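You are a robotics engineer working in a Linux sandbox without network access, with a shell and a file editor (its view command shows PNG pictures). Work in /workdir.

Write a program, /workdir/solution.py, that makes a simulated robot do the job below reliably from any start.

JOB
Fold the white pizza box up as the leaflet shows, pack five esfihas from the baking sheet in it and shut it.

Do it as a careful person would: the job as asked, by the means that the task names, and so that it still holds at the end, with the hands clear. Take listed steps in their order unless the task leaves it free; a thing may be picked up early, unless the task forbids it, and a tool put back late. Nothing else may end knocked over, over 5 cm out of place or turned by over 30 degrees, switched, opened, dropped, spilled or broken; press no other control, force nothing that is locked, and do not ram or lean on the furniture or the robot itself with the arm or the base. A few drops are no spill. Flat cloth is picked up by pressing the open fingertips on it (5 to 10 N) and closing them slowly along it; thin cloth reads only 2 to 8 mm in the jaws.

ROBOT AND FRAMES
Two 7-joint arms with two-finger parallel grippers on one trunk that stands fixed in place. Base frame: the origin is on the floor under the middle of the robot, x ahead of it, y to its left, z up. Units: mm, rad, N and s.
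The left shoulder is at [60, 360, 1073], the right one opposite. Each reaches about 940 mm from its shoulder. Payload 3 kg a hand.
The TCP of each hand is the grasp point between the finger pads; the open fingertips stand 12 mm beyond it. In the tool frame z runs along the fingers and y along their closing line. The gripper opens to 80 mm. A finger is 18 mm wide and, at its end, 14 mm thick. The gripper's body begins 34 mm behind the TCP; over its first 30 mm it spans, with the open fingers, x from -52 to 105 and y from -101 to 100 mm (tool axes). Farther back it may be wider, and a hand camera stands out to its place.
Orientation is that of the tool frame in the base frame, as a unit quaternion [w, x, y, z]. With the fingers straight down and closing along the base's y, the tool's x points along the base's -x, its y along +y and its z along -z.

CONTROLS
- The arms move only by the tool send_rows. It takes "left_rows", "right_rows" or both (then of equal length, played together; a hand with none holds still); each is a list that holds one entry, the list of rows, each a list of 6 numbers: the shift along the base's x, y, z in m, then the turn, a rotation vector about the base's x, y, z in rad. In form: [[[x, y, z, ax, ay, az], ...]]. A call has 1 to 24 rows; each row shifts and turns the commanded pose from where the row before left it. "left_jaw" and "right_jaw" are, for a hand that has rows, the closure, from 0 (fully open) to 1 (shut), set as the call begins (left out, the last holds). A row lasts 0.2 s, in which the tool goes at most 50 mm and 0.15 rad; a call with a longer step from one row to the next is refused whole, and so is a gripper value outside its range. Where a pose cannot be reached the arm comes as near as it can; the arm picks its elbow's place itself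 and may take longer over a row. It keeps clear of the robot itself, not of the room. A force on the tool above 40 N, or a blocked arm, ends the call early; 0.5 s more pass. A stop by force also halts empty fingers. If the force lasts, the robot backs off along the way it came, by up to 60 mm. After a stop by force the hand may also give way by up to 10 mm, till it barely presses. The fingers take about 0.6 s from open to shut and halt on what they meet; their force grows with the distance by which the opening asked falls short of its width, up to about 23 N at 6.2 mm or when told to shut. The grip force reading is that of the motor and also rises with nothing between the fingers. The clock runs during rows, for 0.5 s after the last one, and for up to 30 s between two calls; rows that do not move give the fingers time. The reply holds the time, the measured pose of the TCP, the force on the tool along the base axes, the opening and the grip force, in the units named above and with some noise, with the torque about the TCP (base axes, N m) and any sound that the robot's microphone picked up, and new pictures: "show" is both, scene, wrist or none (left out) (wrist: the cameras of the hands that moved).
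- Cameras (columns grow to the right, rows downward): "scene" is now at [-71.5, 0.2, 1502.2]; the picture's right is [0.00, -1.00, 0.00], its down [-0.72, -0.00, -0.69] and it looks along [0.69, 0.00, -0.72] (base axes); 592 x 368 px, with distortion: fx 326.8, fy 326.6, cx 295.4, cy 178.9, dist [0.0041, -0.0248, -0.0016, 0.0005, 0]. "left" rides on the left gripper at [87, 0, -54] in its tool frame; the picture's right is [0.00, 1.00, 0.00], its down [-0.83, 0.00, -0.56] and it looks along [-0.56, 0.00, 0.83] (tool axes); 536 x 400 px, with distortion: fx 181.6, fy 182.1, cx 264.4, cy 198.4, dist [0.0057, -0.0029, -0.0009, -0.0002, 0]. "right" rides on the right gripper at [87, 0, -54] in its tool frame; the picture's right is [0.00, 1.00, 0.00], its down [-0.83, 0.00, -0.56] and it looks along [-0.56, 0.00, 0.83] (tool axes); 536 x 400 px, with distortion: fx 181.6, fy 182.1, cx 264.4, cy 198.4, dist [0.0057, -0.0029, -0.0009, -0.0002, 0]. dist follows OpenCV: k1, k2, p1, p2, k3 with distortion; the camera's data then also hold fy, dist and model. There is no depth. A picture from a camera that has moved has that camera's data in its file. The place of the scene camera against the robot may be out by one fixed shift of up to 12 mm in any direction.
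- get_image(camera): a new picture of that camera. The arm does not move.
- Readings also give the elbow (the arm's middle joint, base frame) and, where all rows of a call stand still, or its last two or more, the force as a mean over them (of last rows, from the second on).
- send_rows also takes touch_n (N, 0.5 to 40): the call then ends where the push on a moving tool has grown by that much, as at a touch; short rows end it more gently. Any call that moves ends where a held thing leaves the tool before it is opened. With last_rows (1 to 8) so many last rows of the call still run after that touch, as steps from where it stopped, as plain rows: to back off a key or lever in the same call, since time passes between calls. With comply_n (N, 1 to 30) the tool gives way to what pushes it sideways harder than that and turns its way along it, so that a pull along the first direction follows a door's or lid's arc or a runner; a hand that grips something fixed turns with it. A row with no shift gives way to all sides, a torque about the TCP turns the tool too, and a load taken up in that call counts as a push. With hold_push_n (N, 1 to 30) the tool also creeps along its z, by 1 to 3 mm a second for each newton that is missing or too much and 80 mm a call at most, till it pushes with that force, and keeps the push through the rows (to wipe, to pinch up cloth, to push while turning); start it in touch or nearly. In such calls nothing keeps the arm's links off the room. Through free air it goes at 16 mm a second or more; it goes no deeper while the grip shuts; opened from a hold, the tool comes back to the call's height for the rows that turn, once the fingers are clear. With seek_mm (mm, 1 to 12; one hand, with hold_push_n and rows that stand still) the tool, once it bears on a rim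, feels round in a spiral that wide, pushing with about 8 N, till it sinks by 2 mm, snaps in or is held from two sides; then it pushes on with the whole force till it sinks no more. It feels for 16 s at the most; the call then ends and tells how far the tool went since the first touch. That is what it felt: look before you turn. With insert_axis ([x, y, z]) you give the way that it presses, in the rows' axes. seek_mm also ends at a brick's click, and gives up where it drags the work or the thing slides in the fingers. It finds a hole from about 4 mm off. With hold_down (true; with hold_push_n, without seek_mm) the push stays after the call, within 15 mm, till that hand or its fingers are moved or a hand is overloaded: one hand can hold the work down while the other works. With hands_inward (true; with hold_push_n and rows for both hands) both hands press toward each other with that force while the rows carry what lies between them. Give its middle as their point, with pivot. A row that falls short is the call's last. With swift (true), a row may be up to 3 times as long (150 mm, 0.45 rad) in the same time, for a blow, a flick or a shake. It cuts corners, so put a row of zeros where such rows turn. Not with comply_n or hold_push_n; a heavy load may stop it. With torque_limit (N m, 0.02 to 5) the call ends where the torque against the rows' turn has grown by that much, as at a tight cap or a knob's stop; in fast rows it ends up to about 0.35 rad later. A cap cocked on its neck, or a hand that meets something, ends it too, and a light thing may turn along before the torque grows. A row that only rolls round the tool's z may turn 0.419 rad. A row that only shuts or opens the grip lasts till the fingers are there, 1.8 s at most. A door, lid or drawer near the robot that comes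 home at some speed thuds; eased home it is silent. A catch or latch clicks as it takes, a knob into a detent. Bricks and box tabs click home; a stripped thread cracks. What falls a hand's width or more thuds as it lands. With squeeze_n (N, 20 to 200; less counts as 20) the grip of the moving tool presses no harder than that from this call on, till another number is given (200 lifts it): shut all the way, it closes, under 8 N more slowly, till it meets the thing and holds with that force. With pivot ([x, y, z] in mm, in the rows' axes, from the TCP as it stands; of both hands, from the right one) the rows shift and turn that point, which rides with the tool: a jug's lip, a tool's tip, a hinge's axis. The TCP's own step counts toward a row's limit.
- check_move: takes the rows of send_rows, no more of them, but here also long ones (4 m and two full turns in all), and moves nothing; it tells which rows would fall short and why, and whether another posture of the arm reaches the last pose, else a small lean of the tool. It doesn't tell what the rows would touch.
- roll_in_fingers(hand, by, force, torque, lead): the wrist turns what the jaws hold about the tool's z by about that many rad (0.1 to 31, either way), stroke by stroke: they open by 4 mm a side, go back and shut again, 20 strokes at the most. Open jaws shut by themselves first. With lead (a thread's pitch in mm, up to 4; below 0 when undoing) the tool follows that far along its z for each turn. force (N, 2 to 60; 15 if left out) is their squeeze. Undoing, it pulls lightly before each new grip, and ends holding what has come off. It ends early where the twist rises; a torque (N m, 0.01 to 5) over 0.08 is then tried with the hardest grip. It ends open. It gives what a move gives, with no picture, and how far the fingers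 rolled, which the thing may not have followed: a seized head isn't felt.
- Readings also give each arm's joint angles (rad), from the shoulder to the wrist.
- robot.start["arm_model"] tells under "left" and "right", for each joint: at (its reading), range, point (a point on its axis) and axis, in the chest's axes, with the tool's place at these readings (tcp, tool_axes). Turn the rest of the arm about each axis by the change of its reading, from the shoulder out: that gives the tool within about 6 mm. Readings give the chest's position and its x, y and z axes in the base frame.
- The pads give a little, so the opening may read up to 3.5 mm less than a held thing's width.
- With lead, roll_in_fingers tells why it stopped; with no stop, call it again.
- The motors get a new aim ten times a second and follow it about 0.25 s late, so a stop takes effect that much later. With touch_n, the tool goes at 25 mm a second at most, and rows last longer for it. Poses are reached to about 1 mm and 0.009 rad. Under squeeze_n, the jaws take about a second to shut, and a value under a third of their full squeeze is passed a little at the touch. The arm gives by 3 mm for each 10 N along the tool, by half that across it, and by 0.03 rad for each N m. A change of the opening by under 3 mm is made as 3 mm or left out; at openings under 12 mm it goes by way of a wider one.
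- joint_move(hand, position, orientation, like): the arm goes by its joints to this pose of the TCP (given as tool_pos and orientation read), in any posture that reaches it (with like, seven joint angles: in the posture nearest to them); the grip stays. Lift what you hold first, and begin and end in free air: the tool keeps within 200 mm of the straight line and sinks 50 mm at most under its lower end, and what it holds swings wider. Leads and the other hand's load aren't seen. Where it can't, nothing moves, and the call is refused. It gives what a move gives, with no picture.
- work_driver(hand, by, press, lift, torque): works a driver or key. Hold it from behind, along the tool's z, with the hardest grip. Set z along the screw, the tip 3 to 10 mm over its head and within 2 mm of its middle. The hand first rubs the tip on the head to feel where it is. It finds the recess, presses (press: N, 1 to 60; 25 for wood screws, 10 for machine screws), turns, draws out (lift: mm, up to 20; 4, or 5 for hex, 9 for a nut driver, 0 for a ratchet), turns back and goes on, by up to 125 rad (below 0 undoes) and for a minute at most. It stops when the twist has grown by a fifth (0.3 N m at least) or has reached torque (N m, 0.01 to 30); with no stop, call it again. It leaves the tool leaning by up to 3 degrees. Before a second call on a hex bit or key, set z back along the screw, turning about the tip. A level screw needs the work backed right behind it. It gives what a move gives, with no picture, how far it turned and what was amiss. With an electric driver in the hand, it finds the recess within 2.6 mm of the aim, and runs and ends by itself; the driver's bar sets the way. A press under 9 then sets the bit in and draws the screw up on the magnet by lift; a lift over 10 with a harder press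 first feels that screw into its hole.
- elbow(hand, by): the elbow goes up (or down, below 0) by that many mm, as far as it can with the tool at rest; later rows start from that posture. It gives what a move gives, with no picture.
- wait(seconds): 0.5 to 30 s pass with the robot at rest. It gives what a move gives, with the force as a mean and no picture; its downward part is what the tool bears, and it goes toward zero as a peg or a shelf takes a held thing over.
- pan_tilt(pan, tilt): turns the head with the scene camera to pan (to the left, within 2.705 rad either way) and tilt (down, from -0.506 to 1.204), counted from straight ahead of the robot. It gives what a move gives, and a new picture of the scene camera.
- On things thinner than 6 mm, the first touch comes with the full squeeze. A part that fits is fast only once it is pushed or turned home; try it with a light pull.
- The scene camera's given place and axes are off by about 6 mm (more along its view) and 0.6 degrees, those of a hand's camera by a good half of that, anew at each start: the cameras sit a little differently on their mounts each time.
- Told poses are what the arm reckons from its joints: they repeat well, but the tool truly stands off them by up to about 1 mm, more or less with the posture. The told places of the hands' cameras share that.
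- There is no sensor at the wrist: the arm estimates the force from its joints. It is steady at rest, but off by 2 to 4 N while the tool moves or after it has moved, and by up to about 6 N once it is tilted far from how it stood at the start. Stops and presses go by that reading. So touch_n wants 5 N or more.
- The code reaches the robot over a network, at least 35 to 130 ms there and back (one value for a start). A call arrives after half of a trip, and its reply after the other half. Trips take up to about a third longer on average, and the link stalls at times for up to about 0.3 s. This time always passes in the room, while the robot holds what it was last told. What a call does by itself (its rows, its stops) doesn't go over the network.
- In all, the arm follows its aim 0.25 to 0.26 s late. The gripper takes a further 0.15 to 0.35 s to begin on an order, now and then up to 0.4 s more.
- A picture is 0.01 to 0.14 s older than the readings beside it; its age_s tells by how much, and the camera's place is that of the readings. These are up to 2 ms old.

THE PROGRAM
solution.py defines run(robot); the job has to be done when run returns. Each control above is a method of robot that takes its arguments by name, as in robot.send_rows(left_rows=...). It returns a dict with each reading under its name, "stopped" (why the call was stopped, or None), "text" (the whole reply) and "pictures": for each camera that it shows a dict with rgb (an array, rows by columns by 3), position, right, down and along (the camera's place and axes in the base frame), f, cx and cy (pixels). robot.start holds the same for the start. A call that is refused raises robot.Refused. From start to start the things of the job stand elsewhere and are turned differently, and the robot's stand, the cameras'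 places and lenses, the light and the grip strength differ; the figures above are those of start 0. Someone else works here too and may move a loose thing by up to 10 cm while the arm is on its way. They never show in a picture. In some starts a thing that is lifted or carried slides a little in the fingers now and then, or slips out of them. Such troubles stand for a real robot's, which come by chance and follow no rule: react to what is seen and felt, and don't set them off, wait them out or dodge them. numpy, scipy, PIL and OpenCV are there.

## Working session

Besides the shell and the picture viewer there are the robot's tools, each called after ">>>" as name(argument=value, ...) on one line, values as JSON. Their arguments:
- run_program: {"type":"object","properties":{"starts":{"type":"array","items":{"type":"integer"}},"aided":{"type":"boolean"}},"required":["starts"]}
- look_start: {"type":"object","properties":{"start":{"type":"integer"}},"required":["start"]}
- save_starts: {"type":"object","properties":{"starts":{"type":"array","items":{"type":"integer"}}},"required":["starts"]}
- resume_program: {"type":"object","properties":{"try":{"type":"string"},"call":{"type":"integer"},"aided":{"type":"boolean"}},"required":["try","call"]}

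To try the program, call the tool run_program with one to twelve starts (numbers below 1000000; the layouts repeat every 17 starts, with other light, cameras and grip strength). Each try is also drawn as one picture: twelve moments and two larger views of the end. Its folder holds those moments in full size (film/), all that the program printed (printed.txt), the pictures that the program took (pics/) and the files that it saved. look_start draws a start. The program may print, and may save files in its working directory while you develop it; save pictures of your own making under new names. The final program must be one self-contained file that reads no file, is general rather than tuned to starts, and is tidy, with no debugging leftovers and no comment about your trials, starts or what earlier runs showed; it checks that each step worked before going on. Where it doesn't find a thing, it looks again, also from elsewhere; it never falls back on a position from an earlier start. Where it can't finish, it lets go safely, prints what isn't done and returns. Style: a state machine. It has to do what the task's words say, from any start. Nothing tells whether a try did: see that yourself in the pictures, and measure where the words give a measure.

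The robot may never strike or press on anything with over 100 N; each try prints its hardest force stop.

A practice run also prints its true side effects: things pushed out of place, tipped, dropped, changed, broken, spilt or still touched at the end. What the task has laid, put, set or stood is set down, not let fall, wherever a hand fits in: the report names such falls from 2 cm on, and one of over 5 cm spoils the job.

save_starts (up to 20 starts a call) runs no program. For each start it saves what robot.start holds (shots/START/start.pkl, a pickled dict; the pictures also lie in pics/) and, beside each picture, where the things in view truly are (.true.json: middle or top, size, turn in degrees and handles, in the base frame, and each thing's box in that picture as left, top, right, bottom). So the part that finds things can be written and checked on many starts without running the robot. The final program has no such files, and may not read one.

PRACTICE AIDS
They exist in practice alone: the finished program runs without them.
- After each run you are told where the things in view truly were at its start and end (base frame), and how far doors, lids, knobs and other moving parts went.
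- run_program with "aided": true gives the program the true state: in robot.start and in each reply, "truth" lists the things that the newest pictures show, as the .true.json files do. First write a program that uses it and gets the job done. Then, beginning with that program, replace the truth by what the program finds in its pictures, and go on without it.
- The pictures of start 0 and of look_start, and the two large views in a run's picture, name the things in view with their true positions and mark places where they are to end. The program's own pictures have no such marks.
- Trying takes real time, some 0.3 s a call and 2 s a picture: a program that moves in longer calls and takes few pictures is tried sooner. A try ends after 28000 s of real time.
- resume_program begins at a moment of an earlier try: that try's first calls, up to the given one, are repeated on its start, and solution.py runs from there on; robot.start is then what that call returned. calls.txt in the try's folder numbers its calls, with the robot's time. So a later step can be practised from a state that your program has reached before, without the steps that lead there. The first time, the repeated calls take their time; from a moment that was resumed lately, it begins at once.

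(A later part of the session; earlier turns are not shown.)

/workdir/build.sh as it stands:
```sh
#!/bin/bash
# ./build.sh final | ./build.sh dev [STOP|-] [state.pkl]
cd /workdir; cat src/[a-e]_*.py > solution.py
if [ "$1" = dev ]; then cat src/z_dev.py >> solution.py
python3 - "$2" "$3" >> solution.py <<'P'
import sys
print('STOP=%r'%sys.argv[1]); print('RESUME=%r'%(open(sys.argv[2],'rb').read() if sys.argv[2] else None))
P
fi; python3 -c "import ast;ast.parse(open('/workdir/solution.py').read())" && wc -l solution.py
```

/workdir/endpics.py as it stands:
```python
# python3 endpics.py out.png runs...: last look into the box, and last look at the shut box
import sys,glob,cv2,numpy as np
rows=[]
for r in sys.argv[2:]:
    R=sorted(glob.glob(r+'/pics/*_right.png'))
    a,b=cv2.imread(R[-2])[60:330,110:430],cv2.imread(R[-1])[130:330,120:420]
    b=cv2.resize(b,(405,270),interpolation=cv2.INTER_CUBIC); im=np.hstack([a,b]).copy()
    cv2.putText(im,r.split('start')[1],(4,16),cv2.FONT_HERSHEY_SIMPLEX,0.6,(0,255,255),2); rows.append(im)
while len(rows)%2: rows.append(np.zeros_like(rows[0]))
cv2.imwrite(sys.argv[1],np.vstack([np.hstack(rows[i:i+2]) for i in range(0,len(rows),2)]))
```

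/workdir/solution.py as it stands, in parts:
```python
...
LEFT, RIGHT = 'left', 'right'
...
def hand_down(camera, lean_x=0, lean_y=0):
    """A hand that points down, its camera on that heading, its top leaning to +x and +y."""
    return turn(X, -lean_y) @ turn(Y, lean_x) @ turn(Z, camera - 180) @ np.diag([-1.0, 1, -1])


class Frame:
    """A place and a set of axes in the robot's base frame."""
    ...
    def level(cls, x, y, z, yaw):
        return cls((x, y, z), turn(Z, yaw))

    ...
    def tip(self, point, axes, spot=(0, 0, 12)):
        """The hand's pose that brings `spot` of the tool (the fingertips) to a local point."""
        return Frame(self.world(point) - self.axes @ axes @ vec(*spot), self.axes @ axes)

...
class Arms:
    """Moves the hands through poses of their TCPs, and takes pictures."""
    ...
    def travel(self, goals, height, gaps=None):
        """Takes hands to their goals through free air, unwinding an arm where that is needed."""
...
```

View /workdir/tmp/a.png

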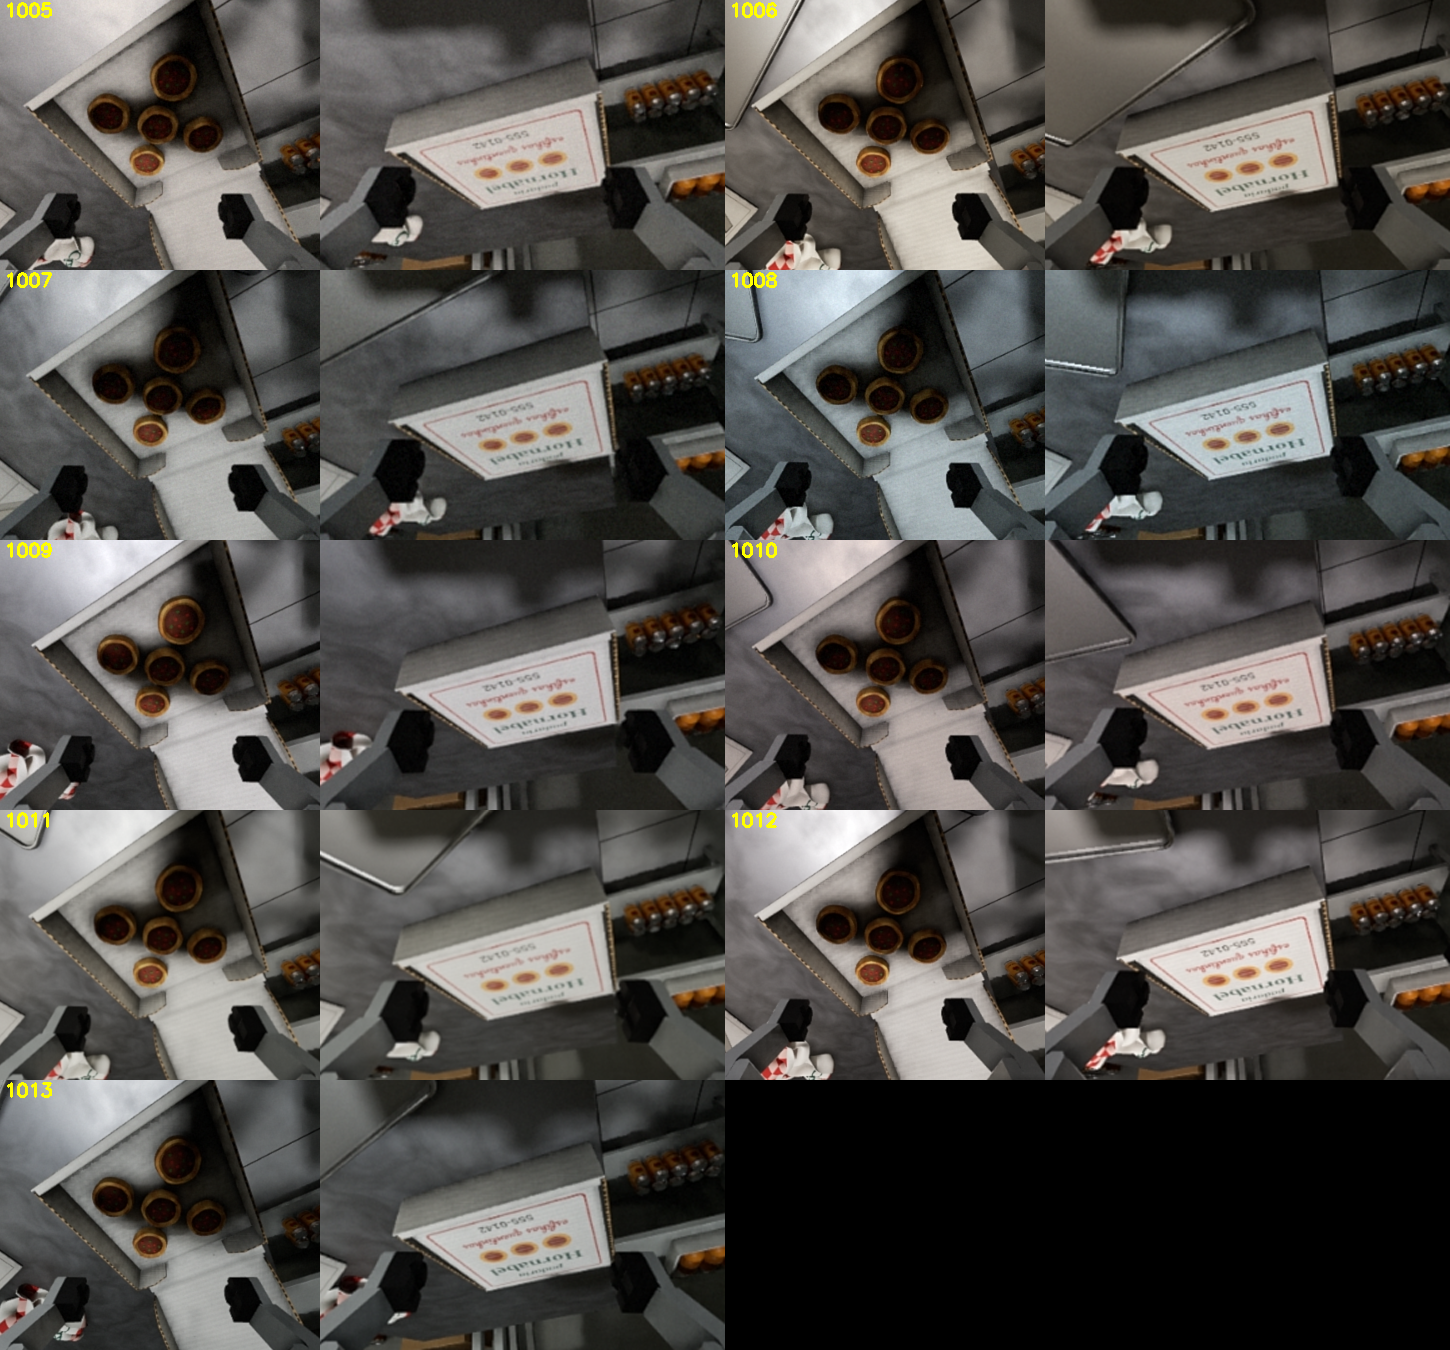

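```bash
cd /workdir && cat src/[a-e]_*.py > solution.py && cat >> solution.py <<'E'

def run(robot):
    arms=Arms(robot); box=Frame.level(566,162,740,0)
    def tell(r):
        print([(t['name'][16:] or t['name'],t.get('now'),np.round(t['centre'])) for t in r.get('truth',[]) if any(k in t['name'] for k in('flap','wing','esfiha','lid'))])
    for p,h,lx,ly in (((0,-50,130),270,0,0),((0,-10,120),270,0,0),((40,-95,110),0,0,0),((-60,-95,110),180,-20,0)):
        try: arms.travel({RIGHT:box.tip(p,hand_down(h if h else 360,lx,ly))},880)
        except Setback as e: print(e)
        tell(robot.get_image(camera='right'))
E
```

```text
(no output)
```

>>> resume_program(try="runs/081_start1010", call=350, aided=true)

```text
start 1010: the program ran to its end; ended at 757 s after 9 calls; force stops 0; side effects: none; picture: runs/082_start1010/film.png
truly, at the start (base frame, mm): white pizza box middle [628.0, 279.0, 741.0], turned 29.0 degrees; esfiha middle [751.0, -60.0, 753.0], turned -156.0 degrees; white pizza box inside top [627.0, 280.0, 743.0], turned 29.0 degrees; esfiha middle [742.0, -145.0, 753.0], turned 64.0 degrees; esfiha middle [663.0, -93.0, 753.0], turned 134.0 degrees; esfiha middle [654.0, -175.0, 753.0], turned -6.0 degrees; esfiha middle [672.0, -12.0, 753.0], turned -86.0 degrees; white pizza box back wall middle [569.0, 386.0, 741.0], turned to -0.0 degrees (shut 90.0, open 0.0); white pizza box left back ear middle [467.0, 329.0, 741.0], turned to 0.0 degrees (shut 90.0, open 0.0); white pizza box left side middle [525.0, 223.0, 741.0], turned to 0.0 degrees (shut 90.0, open 0.0); white pizza box right back ear middle [672.0, 442.0, 741.0], turned to 0.0 degrees (shut 90.0, open 0.0); white pizza box lid middle [513.0, 489.0,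 741.0], turned to -0.0 degrees (shut 90.0, open 0.0); white pizza box right side middle [730.0, 335.0, 741.0], turned to 0.0 degrees (shut 90.0, open 0.0); white pizza box left lid wing middle [417.0, 440.0, 741.0], turned to 0.0 degrees (shut 90.0, open 0.0); baking sheet middle [705.0, -98.0, 745.0], turned -6.0 degrees; white pizza box front wall middle [686.0, 172.0, 741.0], turned to -0.0 degrees (shut 90.0, open 0.0)
truly, at the end (base frame, mm): white pizza box middle [566.0, 162.0, 741.0], turned 0.0 degrees; esfiha middle [609.0, 209.0, 752.0], turned -72.0 degrees; white pizza box inside top [566.0, 163.0, 743.0], turned 0.0 degrees; esfiha middle [521.0, 210.0, 752.0], turned -122.0 degrees; esfiha middle [564.0, 166.0, 752.0], turned -167.0 degrees; esfiha middle [608.0, 120.0, 752.0], turned -157.0 degrees; esfiha middle [522.0, 121.0, 752.0], turned -17.0 degrees; white pizza box left front ear middle [494.0, 64.0, 762.0], turned to 89.5 degrees (shut 90.0, open 0.0); white pizza box wall top middle [565.0, 63.0, 783.0], turned to 79.2 degrees (shut 90.0, open 0.0); white pizza box inner wall middle [565.0, 67.0, 764.0], turned to 99.6 degrees (shut 90.0, open 0.0); white pizza box front wall middle [565.0, 60.0, 762.0], turned to 89.4 degrees (shut 90.0, open 0.0); white pizza box lid flap middle [565.0, 70.0, 760.0], turned to 88.3 degrees (shut 90.0, open 0.0); white pizza box left lid wing middle [474.0, 165.0, 763.0], turned to 91.7 degrees (shut 90.0, open 0.0); white pizza box left side middle [469.0, 162.0, 762.0], turned to 89.2 degrees (shut 90.0, open 0.0); white pizza box lid middle [566.0, 167.0, 779.0], turned to 92.0 degrees (shut 90.0, open 0.0); white pizza box right front ear middle [636.0, 63.0, 762.0], turned to 89.5 degrees (shut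 90.0, open 0.0)
truly, parts that move: white pizza box back wall turns from 90 (shut) to 0 (open) degrees: -0 at the start, -3 to 90.6 on the way, 90 at the end; white pizza box left back ear turns from 90 (shut) to 0 (open) degrees: 0 at the start, -9.2 to 170.3 on the way, 89.8 at the end; white pizza box left side turns from 90 (shut) to 0 (open) degrees: 0 at the start, 0 to 140.9 on the way, 89.2 at the end; white pizza box right back ear turns from 90 (shut) to 0 (open) degrees: 0 at the start, 0 to 165.1 on the way, 89.5 at the end; white pizza box lid turns from 90 (shut) to 0 (open) degrees: -0 at the start, -2 to 92 on the way, 92 at the end; white pizza box right side turns from 90 (shut) to 0 (open) degrees: 0 at the start, 0 to 106 on the way, 89.2 at the end; white pizza box left lid wing turns from 90 (shut) to 0 (open) degrees: 0 at the start, 0 to 172 on the way, 91.7 at the end; white pizza box front wall turns from 90 (shut) to 0 (open) degrees: -0 at the start, -0 to 91.6 on the way, 89.4 at the end
[('esfiha', None, array([609., 209., 752.])), ('esfiha', None, array([521., 210., 752.])), ('esfiha', None, array([564., 166., 752.])), ('esfiha', None, array([608., 120., 752.])), ('esfiha', None, array([522., 121., 752.])), ('lid', 92.0, array([566., 167., 779.])), ('lid flap', 88.3, array([565.,  70., 760.])), ('right lid wing', 92.7, array([657., 164., 763.])), ('left lid wing', 91.7, array([474., 165., 763.]))]
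[('esfiha', None, array([609., 209., 752.])), ('esfiha', None, array([521., 210., 752.])), ('esfiha', None, array([564., 166., 752.])), ('esfiha', None, array([608., 120., 752.])), ('esfiha', None, array([522., 121., 752.])), ('lid', 92.0, array([566., 167., 779.])), ('lid flap', 88.3, array([565.,  70., 760.])), ('right lid wing', 92.7, array([657., 164., 763.])), ('left lid wing', 91.7, array([474., 165., 763.]))]
[('esfiha', None, array([609., 209., 752.])), ('esfiha', None, array([521., 210., 752.])), ('esfiha', None, array([564., 166., 752.])), ('esfiha', None, array([608., 120., 752.])), ('esfiha', None, array([522., 121., 752.])), ('lid flap', 88.3, array([565.,  70., 760.])), ('lid', 92.0, array([566., 167., 779.])), ('right lid wing', 92.7, array([657., 164., 763.]))]
[('esfiha', None, array([609., 209., 752.])), ('esfiha', None, array([521., 210., 752.])), ('esfiha', None, array([564., 166., 752.])), ('esfiha', None, array([608., 120., 752.])), ('esfiha', None, array([522., 121., 752.])), ('lid flap', 88.3, array([565.,  70., 760.])), ('left lid wing', 91.7, array([474., 165., 763.])), ('lid', 92.0, array([566., 167., 779.]))]
```

```bash
cd /workdir && ./build.sh final && cmp solution.py tmp/final_v1.py
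```

```text
1882 solution.py
```

>>> run_program(starts=[1014,1015,1016,1017,1018,1019,1020,1021])

```text
start 1014: the program ran to its end; ended at 802 s after 357 calls; force stops 0; side effects: none; picture: runs/083_start1014/film.png
truly, at the start (base frame, mm): white pizza box middle [641.0, 198.0, 741.0], turned -13.0 degrees; esfiha middle [586.0, -130.0, 753.0], turned -46.0 degrees; white pizza box inside top [642.0, 200.0, 743.0], turned -13.0 degrees; esfiha middle [569.0, -221.0, 753.0], turned 24.0 degrees; esfiha middle [648.0, -201.0, 753.0], turned -116.0 degrees; esfiha middle [670.0, -109.0, 753.0], turned 174.0 degrees; esfiha middle [728.0, -181.0, 753.0], turned 104.0 degrees; white pizza box left side middle [527.0, 224.0, 741.0], turned to 0.0 degrees (shut 90.0, open 0.0); baking sheet middle [638.0, -160.0, 745.0], turned 104.0 degrees; white pizza box left back ear middle [554.0, 343.0, 741.0], turned to 0.0 degrees (shut 90.0, open 0.0); white pizza box back wall middle [668.0, 318.0, 741.0], turned to 0.0 degrees (shut 90.0, open 0.0); white pizza box left front ear middle [500.0, 103.0, 741.0], turned to 0.0 degrees (shut 90.0, open 0.0); white pizza box front wall middle [614.0, 79.0, 741.0], turned to -0.0 degrees (shut 90.0, open 0.0); white pizza box wall top middle [609.0, 56.0, 741.0], turned to 0.0 degrees (shut 90.0, open 0.0); white pizza box right side middle [756.0, 173.0, 741.0], turned to 0.0 degrees (shut 90.0, open 0.0); white pizza box inner wall middle [604.0, 33.0, 741.0], turned to 0.0 degrees (shut 90.0, open 0.0)
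truly, at the end (base frame, mm): white pizza box middle [567.0, 143.0, 741.0], turned -1.0 degrees; white pizza box inside top [567.0, 145.0, 743.0], turned -1.0 degrees; white pizza box wall top middle [565.0, 45.0, 783.0], turned to 80.1 degrees (shut 90.0, open 0.0); white pizza box left front ear middle [494.0, 47.0, 762.0], turned to 89.5 degrees (shut 90.0, open 0.0); white pizza box front wall middle [565.0, 42.0, 762.0], turned to 89.4 degrees (shut 90.0, open 0.0); white pizza box inner wall middle [565.0, 49.0, 764.0], turned to 98.8 degrees (shut 90.0, open 0.0); white pizza box lid flap middle [565.0, 52.0, 760.0], turned to 88.8 degrees (shut 90.0, open 0.0); white pizza box back wall middle [570.0, 245.0, 762.0], turned to 90.4 degrees (shut 90.0, open 0.0); white pizza box lid middle [567.0, 148.0, 779.0], turned to 91.6 degrees (shut 90.0, open 0.0); white pizza box left side middle [470.0, 146.0, 762.0], turned to 89.2 degrees (shut 90.0, open 0.0); white pizza box left lid wing middle [475.0, 148.0, 763.0], turned to 89.7 degrees (shut 90.0, open 0.0); baking sheet middle [638.0, -160.0, 745.0], turned 104.0 degrees; white pizza box right side middle [664.0, 141.0, 762.0], turned to 89.1 degrees (shut 90.0, open 0.0); checked towel middle [924.0, 250.0, 759.0], its own corners [[880.0, 342.0, 742.0], [946.0, 356.0, 741.0], [1000.0, 314.0, 742.0], [866.0, 161.0, 766.0]], 21% lying open; leaflet middle [924.0, -182.0, 873.0], turned -90.0 degrees
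truly, parts that move: white pizza box left side turns from 90 (shut) to 0 (open) degrees: 0 at the start, 0 to 139.5 on the way, 89.2 at the end; white pizza box left back ear turns from 90 (shut) to 0 (open) degrees: 0 at the start, -6.3 to 167.7 on the way, 89.8 at the end; white pizza box back wall turns from 90 (shut) to 0 (open) degrees: 0 at the start, -2.9 to 90.6 on the way, 90.4 at the end; white pizza box left front ear turns from 90 (shut) to 0 (open) degrees: 0 at the start, -6.2 to 168.3 on the way, 89.5 at the end; white pizza box front wall turns from 90 (shut) to 0 (open) degrees: -0 at the start, -0 to 91.6 on the way, 89.4 at the end; white pizza box wall top turns from 90 (shut) to 0 (open) degrees: 0 at the start, 0 to 98.3 on the way, 80.1 at the end; white pizza box right side turns from 90 (shut) to 0 (open) degrees: 0 at the start, 0 to 103.9 on the way, 89.1 at the end; white pizza box inner wall turns from 90 (shut) to 0 (open) degrees: 0 at the start, 0 to 111 on the way, 98.8 at the end

start 1015: the program ran to its end; ended at 1195 s after 544 calls; force stops 0; side effects: none; picture: runs/083_start1015/film.png
truly, at the start (base frame, mm): white pizza box middle [641.0, 264.0, 741.0], turned 2.0 degrees; esfiha middle [677.0, -204.0, 753.0], turned 106.0 degrees; white pizza box inside top [641.0, 265.0, 743.0], turned 2.0 degrees; esfiha middle [593.0, -183.0, 753.0], turned -34.0 degrees; esfiha middle [735.0, -133.0, 753.0], turned 176.0 degrees; esfiha middle [656.0, -112.0, 753.0], turned 36.0 degrees; esfiha middle [576.0, -92.0, 753.0], turned -104.0 degrees; white pizza box left side middle [524.0, 260.0, 741.0], turned to 0.0 degrees (shut 90.0, open 0.0); white pizza box front wall middle [645.0, 141.0,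 741.0], turned to -0.0 degrees (shut 90.0, open 0.0); baking sheet middle [645.0, -153.0, 745.0], turned -104.0 degrees; white pizza box left front ear middle [528.0, 137.0, 741.0], turned to 0.0 degrees (shut 90.0, open 0.0); white pizza box wall top middle [645.0, 118.0, 741.0], turned to 0.0 degrees (shut 90.0, open 0.0); white pizza box inner wall middle [646.0, 94.0, 741.0], turned to 0.0 degrees (shut 90.0, open 0.0); white pizza box back wall middle [638.0, 386.0, 741.0], turned to -0.0 degrees (shut 90.0, open 0.0); white pizza box right side middle [758.0, 267.0, 741.0], turned to 0.0 degrees (shut 90.0, open 0.0); white pizza box left back ear middle [521.0, 382.0, 741.0], turned to 0.0 degrees (shut 90.0, open 0.0)
truly, at the end (base frame, mm): white pizza box middle [565.0, 148.0, 741.0], turned -1.0 degrees; esfiha middle [611.0, 195.0, 752.0], turned -65.0 degrees; white pizza box inside top [565.0, 150.0, 743.0], turned -1.0 degrees; esfiha middle [523.0, 197.0, 752.0], turned 50.0 degrees; esfiha middle [564.0, 149.0, 752.0], turned -95.0 degrees; esfiha middle [607.0, 106.0, 752.0], turned -5.0 degrees; esfiha middle [677.0, -204.0, 753.0], turned 106.0 degrees; white pizza box lid flap middle [567.0, 435.0, 898.0], turned to 55.8 degrees (shut 90.0, open 0.0); white pizza box lid middle [567.0, 361.0, 822.0], turned to 8.2 degrees (shut 90.0, open 0.0); white pizza box right lid wing middle [658.0, 352.0, 836.0], turned to 91.3 degrees (shut 90.0, open 0.0); white pizza box left lid wing middle [475.0, 354.0, 836.0], turned to 91.5 degrees (shut 90.0, open 0.0); baking sheet middle [646.0, -153.0, 745.0], turned -104.0 degrees; white pizza box wall top middle [564.0, 50.0, 783.0], turned to 81.1 degrees (shut 90.0, open 0.0); white pizza box back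 wall middle [566.0, 268.0, 752.0], turned to 30.2 degrees (shut 90.0, open 0.0); white pizza box right back ear middle [639.0, 248.0, 762.0], turned to 84.1 degrees (shut 90.0, open 0.0); white pizza box front wall middle [564.0, 46.0, 762.0], turned to 89.3 degrees (shut 90.0, open 0.0)
truly, parts that move: white pizza box left side turns from 90 (shut) to 0 (open) degrees: 0 at the start, 0 to 140.1 on the way, 88.5 at the end; white pizza box front wall turns from 90 (shut) to 0 (open) degrees: -0 at the start, -0.1 to 91.6 on the way, 89.3 at the end; white pizza box left front ear turns from 90 (shut) to 0 (open) degrees: 0 at the start, -6.7 to 168.5 on the way, 89.5 at the end; white pizza box wall top turns from 90 (shut) to 0 (open) degrees: 0 at the start, 0 to 98.1 on the way, 81.1 at the end; white pizza box inner wall turns from 90 (shut) to 0 (open) degrees: 0 at the start, 0 to 111.7 on the way, 97.8 at the end; white pizza box back wall turns from 90 (shut) to 0 (open) degrees: -0 at the start, -3.1 to 90.6 on the way, 30.2 at the end; white pizza box right side turns from 90 (shut) to 0 (open) degrees: 0 at the start, 0 to 113.8 on the way, 88.4 at the end; white pizza box left back ear turns from 90 (shut) to 0 (open) degrees: 0 at the start, -6.8 to 170.9 on the way, 86.9 at the end
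pack: a finger has met something beside the esfiha
pack: a finger has met something beside the esfiha
pack: a finger has met something beside the esfiha
pack: a finger has met something beside the esfiha
pack: a finger has met something beside the esfiha
pack: a finger has met something beside the esfiha
pack: a finger has met something beside the esfiha
pack: a finger has met something beside the esfiha
pack: a finger has met something beside the esfiha
pack: a finger has met something beside the esfiha
pack: a finger has met something beside the esfiha
pack: a finger has met something beside the esfiha
pack: a finger has met something beside the esfiha
pack: a finger has met something beside the esfiha
pack: a finger has met something beside the esfiha
pack: a finger has met something beside the esfiha
Not done: the packing, and all that comes after.

start 1016: the program ran to its end; ended at 807 s after 354 calls; force stops 0; side effects: none; picture: runs/083_start1016/film.png
truly, at the start (base frame, mm): white pizza box middle [590.0, 247.0, 741.0], turned -6.0 degrees; esfiha middle [684.0, -195.0, 753.0], turned 75.0 degrees; white pizza box inside top [590.0, 249.0, 743.0], turned -6.0 degrees; esfiha middle [604.0, -242.0, 753.0], turned 5.0 degrees; esfiha middle [589.0, -79.0, 753.0], turned -75.0 degrees; esfiha middle [596.0, -160.0, 753.0], turned 145.0 degrees; esfiha middle [676.0, -110.0, 753.0], turned -145.0 degrees; baking sheet middle [638.0, -156.0, 745.0], turned 5.0 degrees; white pizza box right side middle [706.0, 234.0, 741.0], turned to 0.0 degrees (shut 90.0, open 0.0); white pizza box right front ear middle [692.0, 111.0, 741.0], turned to 0.0 degrees (shut 90.0, open 0.0); white pizza box front wall middle [576.0, 125.0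, 741.0], turned to -0.0 degrees (shut 90.0, open 0.0); white pizza box wall top middle [573.0, 102.0, 741.0], turned to 0.0 degrees (shut 90.0, open 0.0); white pizza box inner wall middle [571.0, 78.0, 741.0], turned to 0.0 degrees (shut 90.0, open 0.0); white pizza box right back ear middle [719.0, 355.0, 741.0], turned to 0.0 degrees (shut 90.0, open 0.0); white pizza box back wall middle [603.0, 369.0, 741.0], turned to -0.0 degrees (shut 90.0, open 0.0); white pizza box left side middle [473.0, 260.0, 741.0], turned to 0.0 degrees (shut 90.0, open 0.0)
truly, at the end (base frame, mm): white pizza box middle [516.0, 142.0, 741.0], turned -1.0 degrees; white pizza box inside top [516.0, 144.0, 743.0], turned -1.0 degrees; white pizza box wall top middle [513.0, 44.0, 783.0], turned to 81.0 degrees (shut 90.0, open 0.0); white pizza box left front ear middle [442.0, 45.0, 762.0], turned to 89.5 degrees (shut 90.0, open 0.0); white pizza box front wall middle [513.0, 40.0, 762.0], turned to 89.4 degrees (shut 90.0, open 0.0); white pizza box inner wall middle [514.0, 48.0, 763.0], turned to 97.9 degrees (shut 90.0, open 0.0); white pizza box lid flap middle [514.0, 51.0, 760.0], turned to 88.8 degrees (shut 90.0, open 0.0); white pizza box back wall middle [518.0, 244.0, 762.0], turned to 90.3 degrees (shut 90.0, open 0.0); white pizza box lid middle [516.0, 147.0, 779.0], turned to 91.6 degrees (shut 90.0, open 0.0); white pizza box left side middle [419.0, 144.0, 762.0], turned to 89.2 degrees (shut 90.0, open 0.0); white pizza box left lid wing middle [424.0, 147.0, 763.0], turned to 92.2 degrees (shut 90.0, open 0.0); white pizza box right side middle [612.0, 140.0, 762.0], turned to 89.1 degrees (shut 90.0, open 0.0); baking sheet middle [638.0, -156.0, 745.0],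 turned 5.0 degrees; checked towel middle [874.0, 300.0, 759.0], its own corners [[829.0, 392.0, 742.0], [896.0, 407.0, 741.0], [951.0, 364.0, 742.0], [812.0, 209.0, 766.0]], 22% lying open
truly, parts that move: white pizza box right side turns from 90 (shut) to 0 (open) degrees: 0 at the start, 0 to 108.4 on the way, 89.1 at the end; white pizza box right front ear turns from 90 (shut) to 0 (open) degrees: 0 at the start, -1.3 to 167.1 on the way, 89.5 at the end; white pizza box front wall turns from 90 (shut) to 0 (open) degrees: -0 at the start, -0 to 91.7 on the way, 89.4 at the end; white pizza box wall top turns from 90 (shut) to 0 (open) degrees: 0 at the start, 0 to 98.2 on the way, 81 at the end; white pizza box inner wall turns from 90 (shut) to 0 (open) degrees: 0 at the start, 0 to 116 on the way, 97.9 at the end; white pizza box right back ear turns from 90 (shut) to 0 (open) degrees: 0 at the start, 0 to 167.2 on the way, 89.7 at the end; white pizza box back wall turns from 90 (shut) to 0 (open) degrees: -0 at the start, -2.8 to 90.6 on the way, 90.3 at the end; white pizza box left side turns from 90 (shut) to 0 (open) degrees: 0 at the start, 0 to 140.8 on the way, 89.2 at the end

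start 1017: the program ran to its end; ended at 804 s after 356 calls; force stops 0; side effects: none; picture: runs/083_start1017/film.png
truly, at the start (base frame, mm): white pizza box middle [628.0, 175.0, 741.0], turned -18.0 degrees; esfiha middle [594.0, -188.0, 753.0], turned -42.0 degrees; white pizza box inside top [628.0, 177.0, 743.0], turned -18.0 degrees; esfiha middle [583.0, -280.0, 753.0], turned 28.0 degrees; esfiha middle [661.0, -254.0, 753.0], turned -112.0 degrees; esfiha middle [739.0, -228.0, 753.0], turned 108.0 degrees; esfiha middle [676.0, -161.0, 753.0], turned 178.0 degrees; white pizza box front wall middle [590.0, 59.0, 741.0], turned to -0.0 degrees (shut 90.0, open 0.0); white pizza box wall top middle [582.0, 36.0, 741.0], turned to 0.0 degrees (shut 90.0, open 0.0); white pizza box inner wall middle [575.0, 14.0, 741.0], turned to 0.0 degrees (shut 90.0, open 0.0); white pizza box left front ear middle [478.0, 94.0, 741.0], turned to 0.0 degrees (shut 90.0, open 0.0); white pizza box left side middle [516.0, 211.0, 741.0], turned to 0.0 degrees (shut 90.0, open 0.0); white pizza box right front ear middle [700.0, 21.0, 741.0], turned to 0.0 degrees (shut 90.0, open 0.0); white pizza box right side middle [739.0, 138.0, 741.0], turned to 0.0 degrees (shut 90.0, open 0.0); white pizza box back wall middle [666.0, 291.0, 741.0], turned to -0.0 degrees (shut 90.0, open 0.0); white pizza box left back ear middle [555.0, 327.0, 741.0], turned to 0.0 degrees (shut 90.0, open 0.0)
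truly, at the end (base frame, mm): white pizza box middle [567.0, 142.0, 741.0], turned 0.0 degrees; white pizza box inside top [567.0, 144.0, 743.0], turned 0.0 degrees; white pizza box wall top middle [568.0, 44.0, 783.0], turned to 81.3 degrees (shut 90.0, open 0.0); white pizza box left front ear middle [497.0, 44.0, 762.0], turned to 89.5 degrees (shut 90.0, open 0.0); white pizza box front wall middle [568.0, 40.0, 762.0], turned to 89.3 degrees (shut 90.0, open 0.0); white pizza box inner wall middle [568.0, 48.0, 763.0], turned to 97.5 degrees (shut 90.0, open 0.0); white pizza box lid flap middle [568.0, 51.0, 760.0], turned to 88.8 degrees (shut 90.0, open 0.0); white pizza box back wall middle [567.0, 244.0, 762.0], turned to 90.4 degrees (shut 90.0, open 0.0); white pizza box lid middle [567.0, 147.0, 779.0], turned to 91.6 degrees (shut 90.0, open 0.0); white pizza box left side middle [470.0, 142.0, 762.0], turned to 89.2 degrees (shut 90.0, open 0.0); white pizza box left lid wing middle [476.0, 144.0, 763.0], turned to 91.5 degrees (shut 90.0, open 0.0); white pizza box right side middle [664.0, 143.0, 762.0], turned to 89.1 degrees (shut 90.0, open 0.0); baking sheet middle [648.0, -214.0, 745.0], turned 108.0 degrees; checked towel middle [924.0, 250.0, 759.0], its own corners [[879.0, 342.0, 742.0], [946.0, 357.0, 741.0], [1000.0, 314.0, 742.0], [866.0, 161.0, 766.0]], 21% lying open
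truly, parts that move: white pizza box front wall turns from 90 (shut) to 0 (open) degrees: -0 at the start, -0 to 91.6 on the way, 89.3 at the end; white pizza box wall top turns from 90 (shut) to 0 (open) degrees: 0 at the start, 0 to 98.2 on the way, 81.3 at the end; white pizza box inner wall turns from 90 (shut) to 0 (open) degrees: 0 at the start, 0 to 108.1 on the way, 97.5 at the end; white pizza box left front ear turns from 90 (shut) to 0 (open) degrees: 0 at the start, -4.8 to 167.5 on the way, 89.5 at the end; white pizza box left side turns from 90 (shut) to 0 (open) degrees: 0 at the start, 0 to 139.2 on the way, 89.2 at the end; white pizza box right front ear turns from 90 (shut) to 0 (open) degrees: 0 at the start, 0 to 167.7 on the way, 89.5 at the end; white pizza box right side turns from 90 (shut) to 0 (open) degrees: 0 at the start, 0 to 114.1 on the way, 89.1 at the end; white pizza box back wall turns from 90 (shut) to 0 (open) degrees: -0 at the start, -2.8 to 90.6 on the way, 90.4 at the end

start 1018: the program ran to its end; ended at 834 s after 354 calls; force stops 0; side effects: none; picture: runs/083_start1018/film.png
truly, at the start (base frame, mm): white pizza box middle [657.0, 292.0, 741.0], turned 8.0 degrees; esfiha middle [478.0, -97.0, 753.0], turned -15.0 degrees; white pizza box inside top [657.0, 294.0, 743.0], turned 8.0 degrees; esfiha middle [549.0, -38.0, 753.0], turned -85.0 degrees; esfiha middle [627.0, -74.0, 753.0], turned 135.0 degrees; esfiha middle [552.0, -132.0, 753.0], turned -155.0 degrees; esfiha middle [626.0, -167.0, 753.0], turned 65.0 degrees; white pizza box left side middle [541.0, 277.0, 741.0], turned to 0.0 degrees (shut 90.0, open 0.0); white pizza box left back ear middle [525.0, 397.0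, 741.0], turned to 0.0 degrees (shut 90.0, open 0.0); white pizza box left front ear middle [558.0, 154.0, 741.0], turned to 0.0 degrees (shut 90.0, open 0.0); white pizza box back wall middle [641.0, 413.0, 741.0], turned to 0.0 degrees (shut 90.0, open 0.0); white pizza box front wall middle [673.0, 171.0, 741.0], turned to -0.0 degrees (shut 90.0, open 0.0); white pizza box wall top middle [677.0, 147.0, 741.0], turned to 0.0 degrees (shut 90.0, open 0.0); white pizza box inner wall middle [680.0, 124.0, 741.0], turned to 0.0 degrees (shut 90.0, open 0.0); white pizza box left lid wing middle [518.0, 518.0, 741.0], turned to 0.0 degrees (shut 90.0, open 0.0); baking sheet middle [570.0, -94.0, 745.0], turned 65.0 degrees
truly, at the end (base frame, mm): white pizza box middle [515.0, 157.0, 741.0], turned -1.0 degrees; white pizza box inside top [515.0, 158.0, 743.0], turned -1.0 degrees; white pizza box wall top middle [513.0, 58.0, 783.0], turned to 80.7 degrees (shut 90.0, open 0.0); white pizza box left front ear middle [442.0, 60.0, 762.0], turned to 89.5 degrees (shut 90.0, open 0.0); white pizza box front wall middle [513.0, 55.0, 762.0], turned to 89.4 degrees (shut 90.0, open 0.0); white pizza box inner wall middle [513.0, 62.0, 763.0], turned to 98.2 degrees (shut 90.0, open 0.0); white pizza box lid flap middle [513.0, 65.0, 760.0], turned to 88.7 degrees (shut 90.0, open 0.0); white pizza box back wall middle [517.0, 258.0, 762.0], turned to 90.3 degrees (shut 90.0, open 0.0); baking sheet middle [570.0, -94.0, 745.0], turned 65.0 degrees; white pizza box lid middle [515.0, 161.0, 779.0], turned to 91.7 degrees (shut 90.0, open 0.0); white pizza box left side middle [418.0, 159.0, 762.0], turned to 89.2 degrees (shut 90.0, open 0.0); white pizza box left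 lid wing middle [424.0, 161.0, 763.0], turned to 91.8 degrees (shut 90.0, open 0.0); white pizza box right side middle [612.0, 155.0, 762.0], turned to 89.2 degrees (shut 90.0, open 0.0); checked towel middle [874.0, 349.0, 759.0], its own corners [[829.0, 442.0, 742.0], [897.0, 456.0, 741.0], [950.0, 414.0, 742.0], [813.0, 255.0, 766.0]], 22% lying open; leaflet middle [869.0, -94.0, 873.0], turned -94.0 degrees
truly, parts that move: white pizza box left side turns from 90 (shut) to 0 (open) degrees: 0 at the start, 0 to 139.5 on the way, 89.2 at the end; white pizza box left back ear turns from 90 (shut) to 0 (open) degrees: 0 at the start, -6.2 to 167.7 on the way, 89.7 at the end; white pizza box left front ear turns from 90 (shut) to 0 (open) degrees: 0 at the start, -6.1 to 167.4 on the way, 89.5 at the end; white pizza box back wall turns from 90 (shut) to 0 (open) degrees: 0 at the start, -3 to 90.6 on the way, 90.3 at the end; white pizza box front wall turns from 90 (shut) to 0 (open) degrees: -0 at the start, -0 to 91.6 on the way, 89.4 at the end; white pizza box wall top turns from 90 (shut) to 0 (open) degrees: 0 at the start, 0 to 98.3 on the way, 80.7 at the end; white pizza box inner wall turns from 90 (shut) to 0 (open) degrees: 0 at the start, 0 to 117.1 on the way, 98.2 at the end; white pizza box left lid wing turns from 90 (shut) to 0 (open) degrees: 0 at the start, 0 to 172 on the way, 91.8 at the end

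start 1019: the program ran to its end; ended at 864 s after 376 calls; force stops 0; side effects: none; picture: runs/083_start1019/film.png
truly, at the start (base frame, mm): white pizza box middle [643.0, 248.0, 741.0], turned -27.0 degrees; esfiha middle [648.0, -191.0, 753.0], turned -73.0 degrees; white pizza box inside top [644.0, 249.0, 743.0], turned -27.0 degrees; esfiha middle [604.0, -260.0, 753.0], turned 67.0 degrees; esfiha middle [693.0, -122.0, 753.0], turned 147.0 degrees; esfiha middle [601.0, -110.0, 753.0], turned -143.0 degrees; esfiha middle [554.0, -182.0, 753.0], turned -3.0 degrees; baking sheet middle [613.0, -169.0, 745.0], turned 147.0 degrees; white pizza box left front ear middle [483.0, 190.0, 741.0], turned to 0.0 degrees (shut 90.0, open 0.0); white pizza box front wall middle [588.0, 139.0, 741.0], turned to -0.0 degrees (shut 90.0, open 0.0); white pizza box left side middle [538.0, 301.0, 741.0], turned to 0.0 degrees (shut 90.0, open 0.0); white pizza box wall top middle [577.0, 117.0, 741.0], turned to 0.0 degrees (shut 90.0, open 0.0); white pizza box inner wall middle [567.0, 96.0, 741.0], turned to 0.0 degrees (shut 90.0, open 0.0); white pizza box right front ear middle [692.0, 85.0, 741.0], turned to 0.0 degrees (shut 90.0, open 0.0); white pizza box right side middle [748.0, 195.0, 741.0], turned to 0.0 degrees (shut 90.0, open 0.0); white pizza box left back ear middle [593.0, 409.0, 741.0], turned to 0.0 degrees (shut 90.0, open 0.0)
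truly, at the end (base frame, mm): white pizza box middle [564.0, 146.0, 741.0], turned 0.0 degrees; white pizza box inside top [564.0, 148.0, 743.0], turned 0.0 degrees; white pizza box wall top middle [564.0, 48.0, 783.0], turned to 80.7 degrees (shut 90.0, open 0.0); white pizza box left front ear middle [493.0, 48.0, 762.0], turned to 89.5 degrees (shut 90.0, open 0.0); white pizza box front wall middle [564.0, 45.0, 762.0], turned to 89.4 degrees (shut 90.0, open 0.0); white pizza box inner wall middle [564.0, 52.0, 763.0], turned to 98.2 degrees (shut 90.0, open 0.0); white pizza box lid flap middle [564.0, 55.0, 760.0], turned to 88.8 degrees (shut 90.0, open 0.0); white pizza box back wall middle [565.0, 248.0, 762.0], turned to 90.4 degrees (shut 90.0, open 0.0); white pizza box lid middle [564.0, 151.0, 779.0], turned to 91.6 degrees (shut 90.0, open 0.0); white pizza box left side middle [467.0, 147.0, 762.0], turned to 89.2 degrees (shut 90.0, open 0.0); white pizza box left lid wing middle [473.0, 149.0, 763.0], turned to 91.1 degrees (shut 90.0, open 0.0); baking sheet middle [613.0, -169.0, 745.0], turned 147.0 degrees; white pizza box right side middle [661.0, 146.0, 762.0], turned to 89.1 degrees (shut 90.0, open 0.0); checked towel middle [924.0, 300.0, 759.0], its own corners [[879.0, 392.0, 742.0], [946.0, 406.0, 741.0], [1000.0, 364.0, 742.0], [864.0, 211.0, 766.0]], 21% lying open; leaflet middle [924.0, -96.0, 873.0], turned -99.0 degrees
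truly, parts that move: white pizza box left front ear turns from 90 (shut) to 0 (open) degrees: 0 at the start, -9.7 to 167.2 on the way, 89.5 at the end; white pizza box front wall turns from 90 (shut) to 0 (open) degrees: -0 at the start, -0.1 to 91.6 on the way, 89.4 at the end; white pizza box left side turns from 90 (shut) to 0 (open) degrees: 0 at the start, 0 to 141.6 on the way, 89.2 at the end; white pizza box wall top turns from 90 (shut) to 0 (open) degrees: 0 at the start, 0 to 98.1 on the way, 80.7 at the end; white pizza box inner wall turns from 90 (shut) to 0 (open) degrees: 0 at the start, 0 to 111.7 on the way, 98.2 at the end; white pizza box right front ear turns from 90 (shut) to 0 (open) degrees: 0 at the start, -1.3 to 165.6 on the way, 89.5 at the end; white pizza box right side turns from 90 (shut) to 0 (open) degrees: 0 at the start, 0 to 103.9 on the way, 89.1 at the end; white pizza box left back ear turns from 90 (shut) to 0 (open) degrees: 0 at the start, -9.8 to 166.8 on the way, 89.8 at the end
pack: the esfiha has moved

start 1020: the program ran to its end; ended at 804 s after 357 calls; force stops 0; side effects: none; picture: runs/083_start1020/film.png
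truly, at the start (base frame, mm): white pizza box middle [637.0, 195.0, 741.0], turned -17.0 degrees; esfiha middle [691.0, -175.0, 753.0], turned -85.0 degrees; white pizza box inside top [638.0, 197.0, 743.0], turned -17.0 degrees; esfiha middle [749.0, -117.0, 753.0], turned 135.0 degrees; esfiha middle [662.0, -85.0, 753.0], turned -155.0 degrees; esfiha middle [601.0, -145.0, 753.0], turned -15.0 degrees; esfiha middle [632.0, -232.0, 753.0], turned 55.0 degrees; white pizza box left side middle [525.0, 230.0, 741.0], turned to 0.0 degrees (shut 90.0, open 0.0); white pizza box front wall middle [601.0, 79.0, 741.0], turned to -0.0 degrees (shut 90.0, open 0.0); white pizza box left front ear middle [489.0, 112.0, 741.0], turned to 0.0 degrees (shut 90.0, open 0.0); white pizza box back wall middle [674.0, 312.0, 741.0], turned to -0.0 degrees (shut 90.0, open 0.0); white pizza box left back ear middle [562.0, 346.0, 741.0], turned to 0.0 degrees (shut 90.0, open 0.0); white pizza box wall top middle [593.0, 56.0, 741.0], turned to 0.0 degrees (shut 90.0, open 0.0); white pizza box right side middle [749.0, 160.0, 741.0], turned to 0.0 degrees (shut 90.0, open 0.0); white pizza box inner wall middle [586.0, 33.0, 741.0], turned to 0.0 degrees (shut 90.0, open 0.0); baking sheet middle [661.0, -145.0, 745.0], turned 135.0 degrees
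truly, at the end (base frame, mm): white pizza box middle [564.0, 144.0, 741.0], turned 0.0 degrees; white pizza box inside top [564.0, 146.0, 743.0], turned 0.0 degrees; white pizza box wall top middle [565.0, 45.0, 783.0], turned to 80.8 degrees (shut 90.0, open 0.0); white pizza box left front ear middle [493.0, 45.0, 762.0], turned to 89.5 degrees (shut 90.0, open 0.0); white pizza box front wall middle [565.0, 42.0, 762.0], turned to 89.4 degrees (shut 90.0, open 0.0); white pizza box inner wall middle [565.0, 49.0, 763.0], turned to 98.1 degrees (shut 90.0, open 0.0); white pizza box lid flap middle [565.0, 53.0, 760.0], turned to 88.8 degrees (shut 90.0, open 0.0); white pizza box back wall middle [564.0, 245.0, 762.0], turned to 90.4 degrees (shut 90.0, open 0.0); white pizza box lid middle [564.0, 149.0, 779.0], turned to 91.6 degrees (shut 90.0, open 0.0); white pizza box left side middle [468.0, 144.0, 762.0], turned to 89.2 degrees (shut 90.0, open 0.0); white pizza box left lid wing middle [473.0, 146.0, 763.0], turned to 90.9 degrees (shut 90.0, open 0.0); baking sheet middle [661.0, -145.0, 745.0], turned 135.0 degrees; white pizza box right side middle [661.0, 144.0, 762.0], turned to 89.1 degrees (shut 90.0, open 0.0); checked towel middle [924.0, 350.0, 760.0], its own corners [[879.0, 442.0, 742.0], [947.0, 456.0, 741.0], [1000.0, 414.0, 742.0], [867.0, 261.0, 766.0]], 21% lying open; leaflet middle [948.0, -39.0, 873.0], turned -90.0 degrees
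truly, parts that move: white pizza box left side turns from 90 (shut) to 0 (open) degrees: 0 at the start, 0 to 140.9 on the way, 89.2 at the end; white pizza box front wall turns from 90 (shut) to 0 (open) degrees: -0 at the start, -0 to 91.6 on the way, 89.4 at the end; white pizza box left front ear turns from 90 (shut) to 0 (open) degrees: 0 at the start, -8.3 to 166.1 on the way, 89.5 at the end; white pizza box back wall turns from 90 (shut) to 0 (open) degrees: -0 at the start, -2.9 to 90.6 on the way, 90.4 at the end; white pizza box left back ear turns from 90 (shut) to 0 (open) degrees: 0 at the start, -8.5 to 167 on the way, 89.8 at the end; white pizza box wall top turns from 90 (shut) to 0 (open) degrees: 0 at the start, 0 to 98.2 on the way, 80.8 at the end; white pizza box right side turns from 90 (shut) to 0 (open) degrees: 0 at the start, 0 to 113.7 on the way, 89.1 at the end; white pizza box inner wall turns from 90 (shut) to 0 (open) degrees: 0 at the start, 0 to 111.4 on the way, 98.1 at the end

start 1021: the program ran to its end; ended at 350 s after 109 calls; force stops 0; side effects: none; picture: runs/083_start1021/film.png
truly, at the start (base frame, mm): white pizza box middle [642.0, 257.0, 745.0], turned -32.0 degrees; esfiha middle [672.0, -180.0, 753.0], turned 145.0 degrees; white pizza box inside top [643.0, 259.0, 746.0], turned -32.0 degrees; esfiha middle [556.0, -63.0, 753.0], turned -135.0 degrees; esfiha middle [614.0, -122.0, 753.0], turned 5.0 degrees; esfiha middle [524.0, -150.0, 753.0], turned -65.0 degrees; esfiha middle [584.0, -211.0, 753.0], turned 75.0 degrees; white pizza box front wall middle [578.0, 153.0, 745.0], turned to -0.0 degrees (shut 90.0, open 0.0); baking sheet middle [584.0, -151.0, 745.0], turned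 -135.0 degrees; white pizza box wall top middle [566.0, 133.0, 745.0], turned to -0.0 degrees (shut 90.0, open 0.0); white pizza box inner wall middle [553.0, 113.0, 745.0], turned to -0.0 degrees (shut 90.0, open 0.0); white pizza box right front ear middle [677.0, 91.0, 748.0], turned to -0.0 degrees (shut 90.0, open 0.0); white pizza box right side middle [742.0, 196.0, 748.0], turned to -0.0 degrees (shut 90.0, open 0.0); white pizza box left front ear middle [478.0, 213.0, 742.0], turned to 0.2 degrees (shut 90.0, open 0.0); white pizza box left side middle [543.0, 319.0, 742.0], turned to 0.1 degrees (shut 90.0, open 0.0); white pizza box back wall middle [707.0, 362.0, 745.0], turned to 0.0 degrees (shut 90.0, open 0.0)
truly, at the end (base frame, mm): white pizza box middle [615.0, 237.0, 743.0], turned -31.0 degrees; esfiha middle [672.0, -180.0, 753.0], turned 145.0 degrees; white pizza box inside top [616.0, 238.0, 745.0], turned -31.0 degrees; esfiha middle [556.0, -63.0, 753.0], turned -135.0 degrees; esfiha middle [614.0, -122.0, 753.0], turned 5.0 degrees; esfiha middle [524.0, -150.0, 753.0], turned -65.0 degrees; white pizza box left side middle [521.0, 293.0, 758.0], turned to 52.5 degrees (shut 90.0, open 0.0); white pizza box left front ear middle [458.0, 187.0, 758.0], turned to 1.0 degrees (shut 90.0, open 0.0); white pizza box left back ear middle [584.0, 397.0, 758.0], turned to -0.0 degrees (shut 90.0, open 0.0); white pizza box front wall middle [552.0, 132.0, 743.0], turned to 0.7 degrees (shut 90.0, open 0.0); white pizza box back wall middle [678.0, 342.0, 743.0], turned to 0.2 degrees (shut 90.0, open 0.0); white pizza box wall top middle [540.0, 112.0, 744.0], turned to 0.4 degrees (shut 90.0, open 0.0); white pizza box inner wall middle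 [528.0, 92.0, 744.0], turned to 0.1 degrees (shut 90.0, open 0.0); white pizza box left lid wing middle [647.0, 500.0, 742.0], turned to 0.2 degrees (shut 90.0, open 0.0); white pizza box right side middle [716.0, 177.0, 745.0], turned to 1.0 degrees (shut 90.0, open 0.0); white pizza box lid middle [738.0, 442.0, 743.0], turned to -0.3 degrees (shut 90.0, open 0.0)
truly, parts that move: white pizza box front wall turns from 90 (shut) to 0 (open) degrees: -0 at the start, -0 to 1.8 on the way, 0.7 at the end; white pizza box wall top turns from 90 (shut) to 0 (open) degrees: -0 at the start, -0 to 0.4 on the way, 0.4 at the end; white pizza box inner wall turns from 90 (shut) to 0 (open) degrees: -0 at the start, -0 to 0.1 on the way, 0.1 at the end; white pizza box right front ear turns from 90 (shut) to 0 (open) degrees: -0 at the start, -0 to 1.2 on the way, 1.2 at the end; white pizza box right side turns from 90 (shut) to 0 (open) degrees: -0 at the start, -0 to 1.1 on the way, 1 at the end; white pizza box left front ear turns from 90 (shut) to 0 (open) degrees: 0.2 at the start, 0.2 to 1.7 on the way, 1 at the end; white pizza box left side turns from 90 (shut) to 0 (open) degrees: 0.1 at the start, 0.1 to 106.5 on the way, 52.5 at the end; white pizza box back wall turns from 90 (shut) to 0 (open) degrees: 0 at the start, -1.6 to 2.4 on the way, 0.2 at the end
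The towel is caught on the card.
Not done: the far side, and all that comes after.
```

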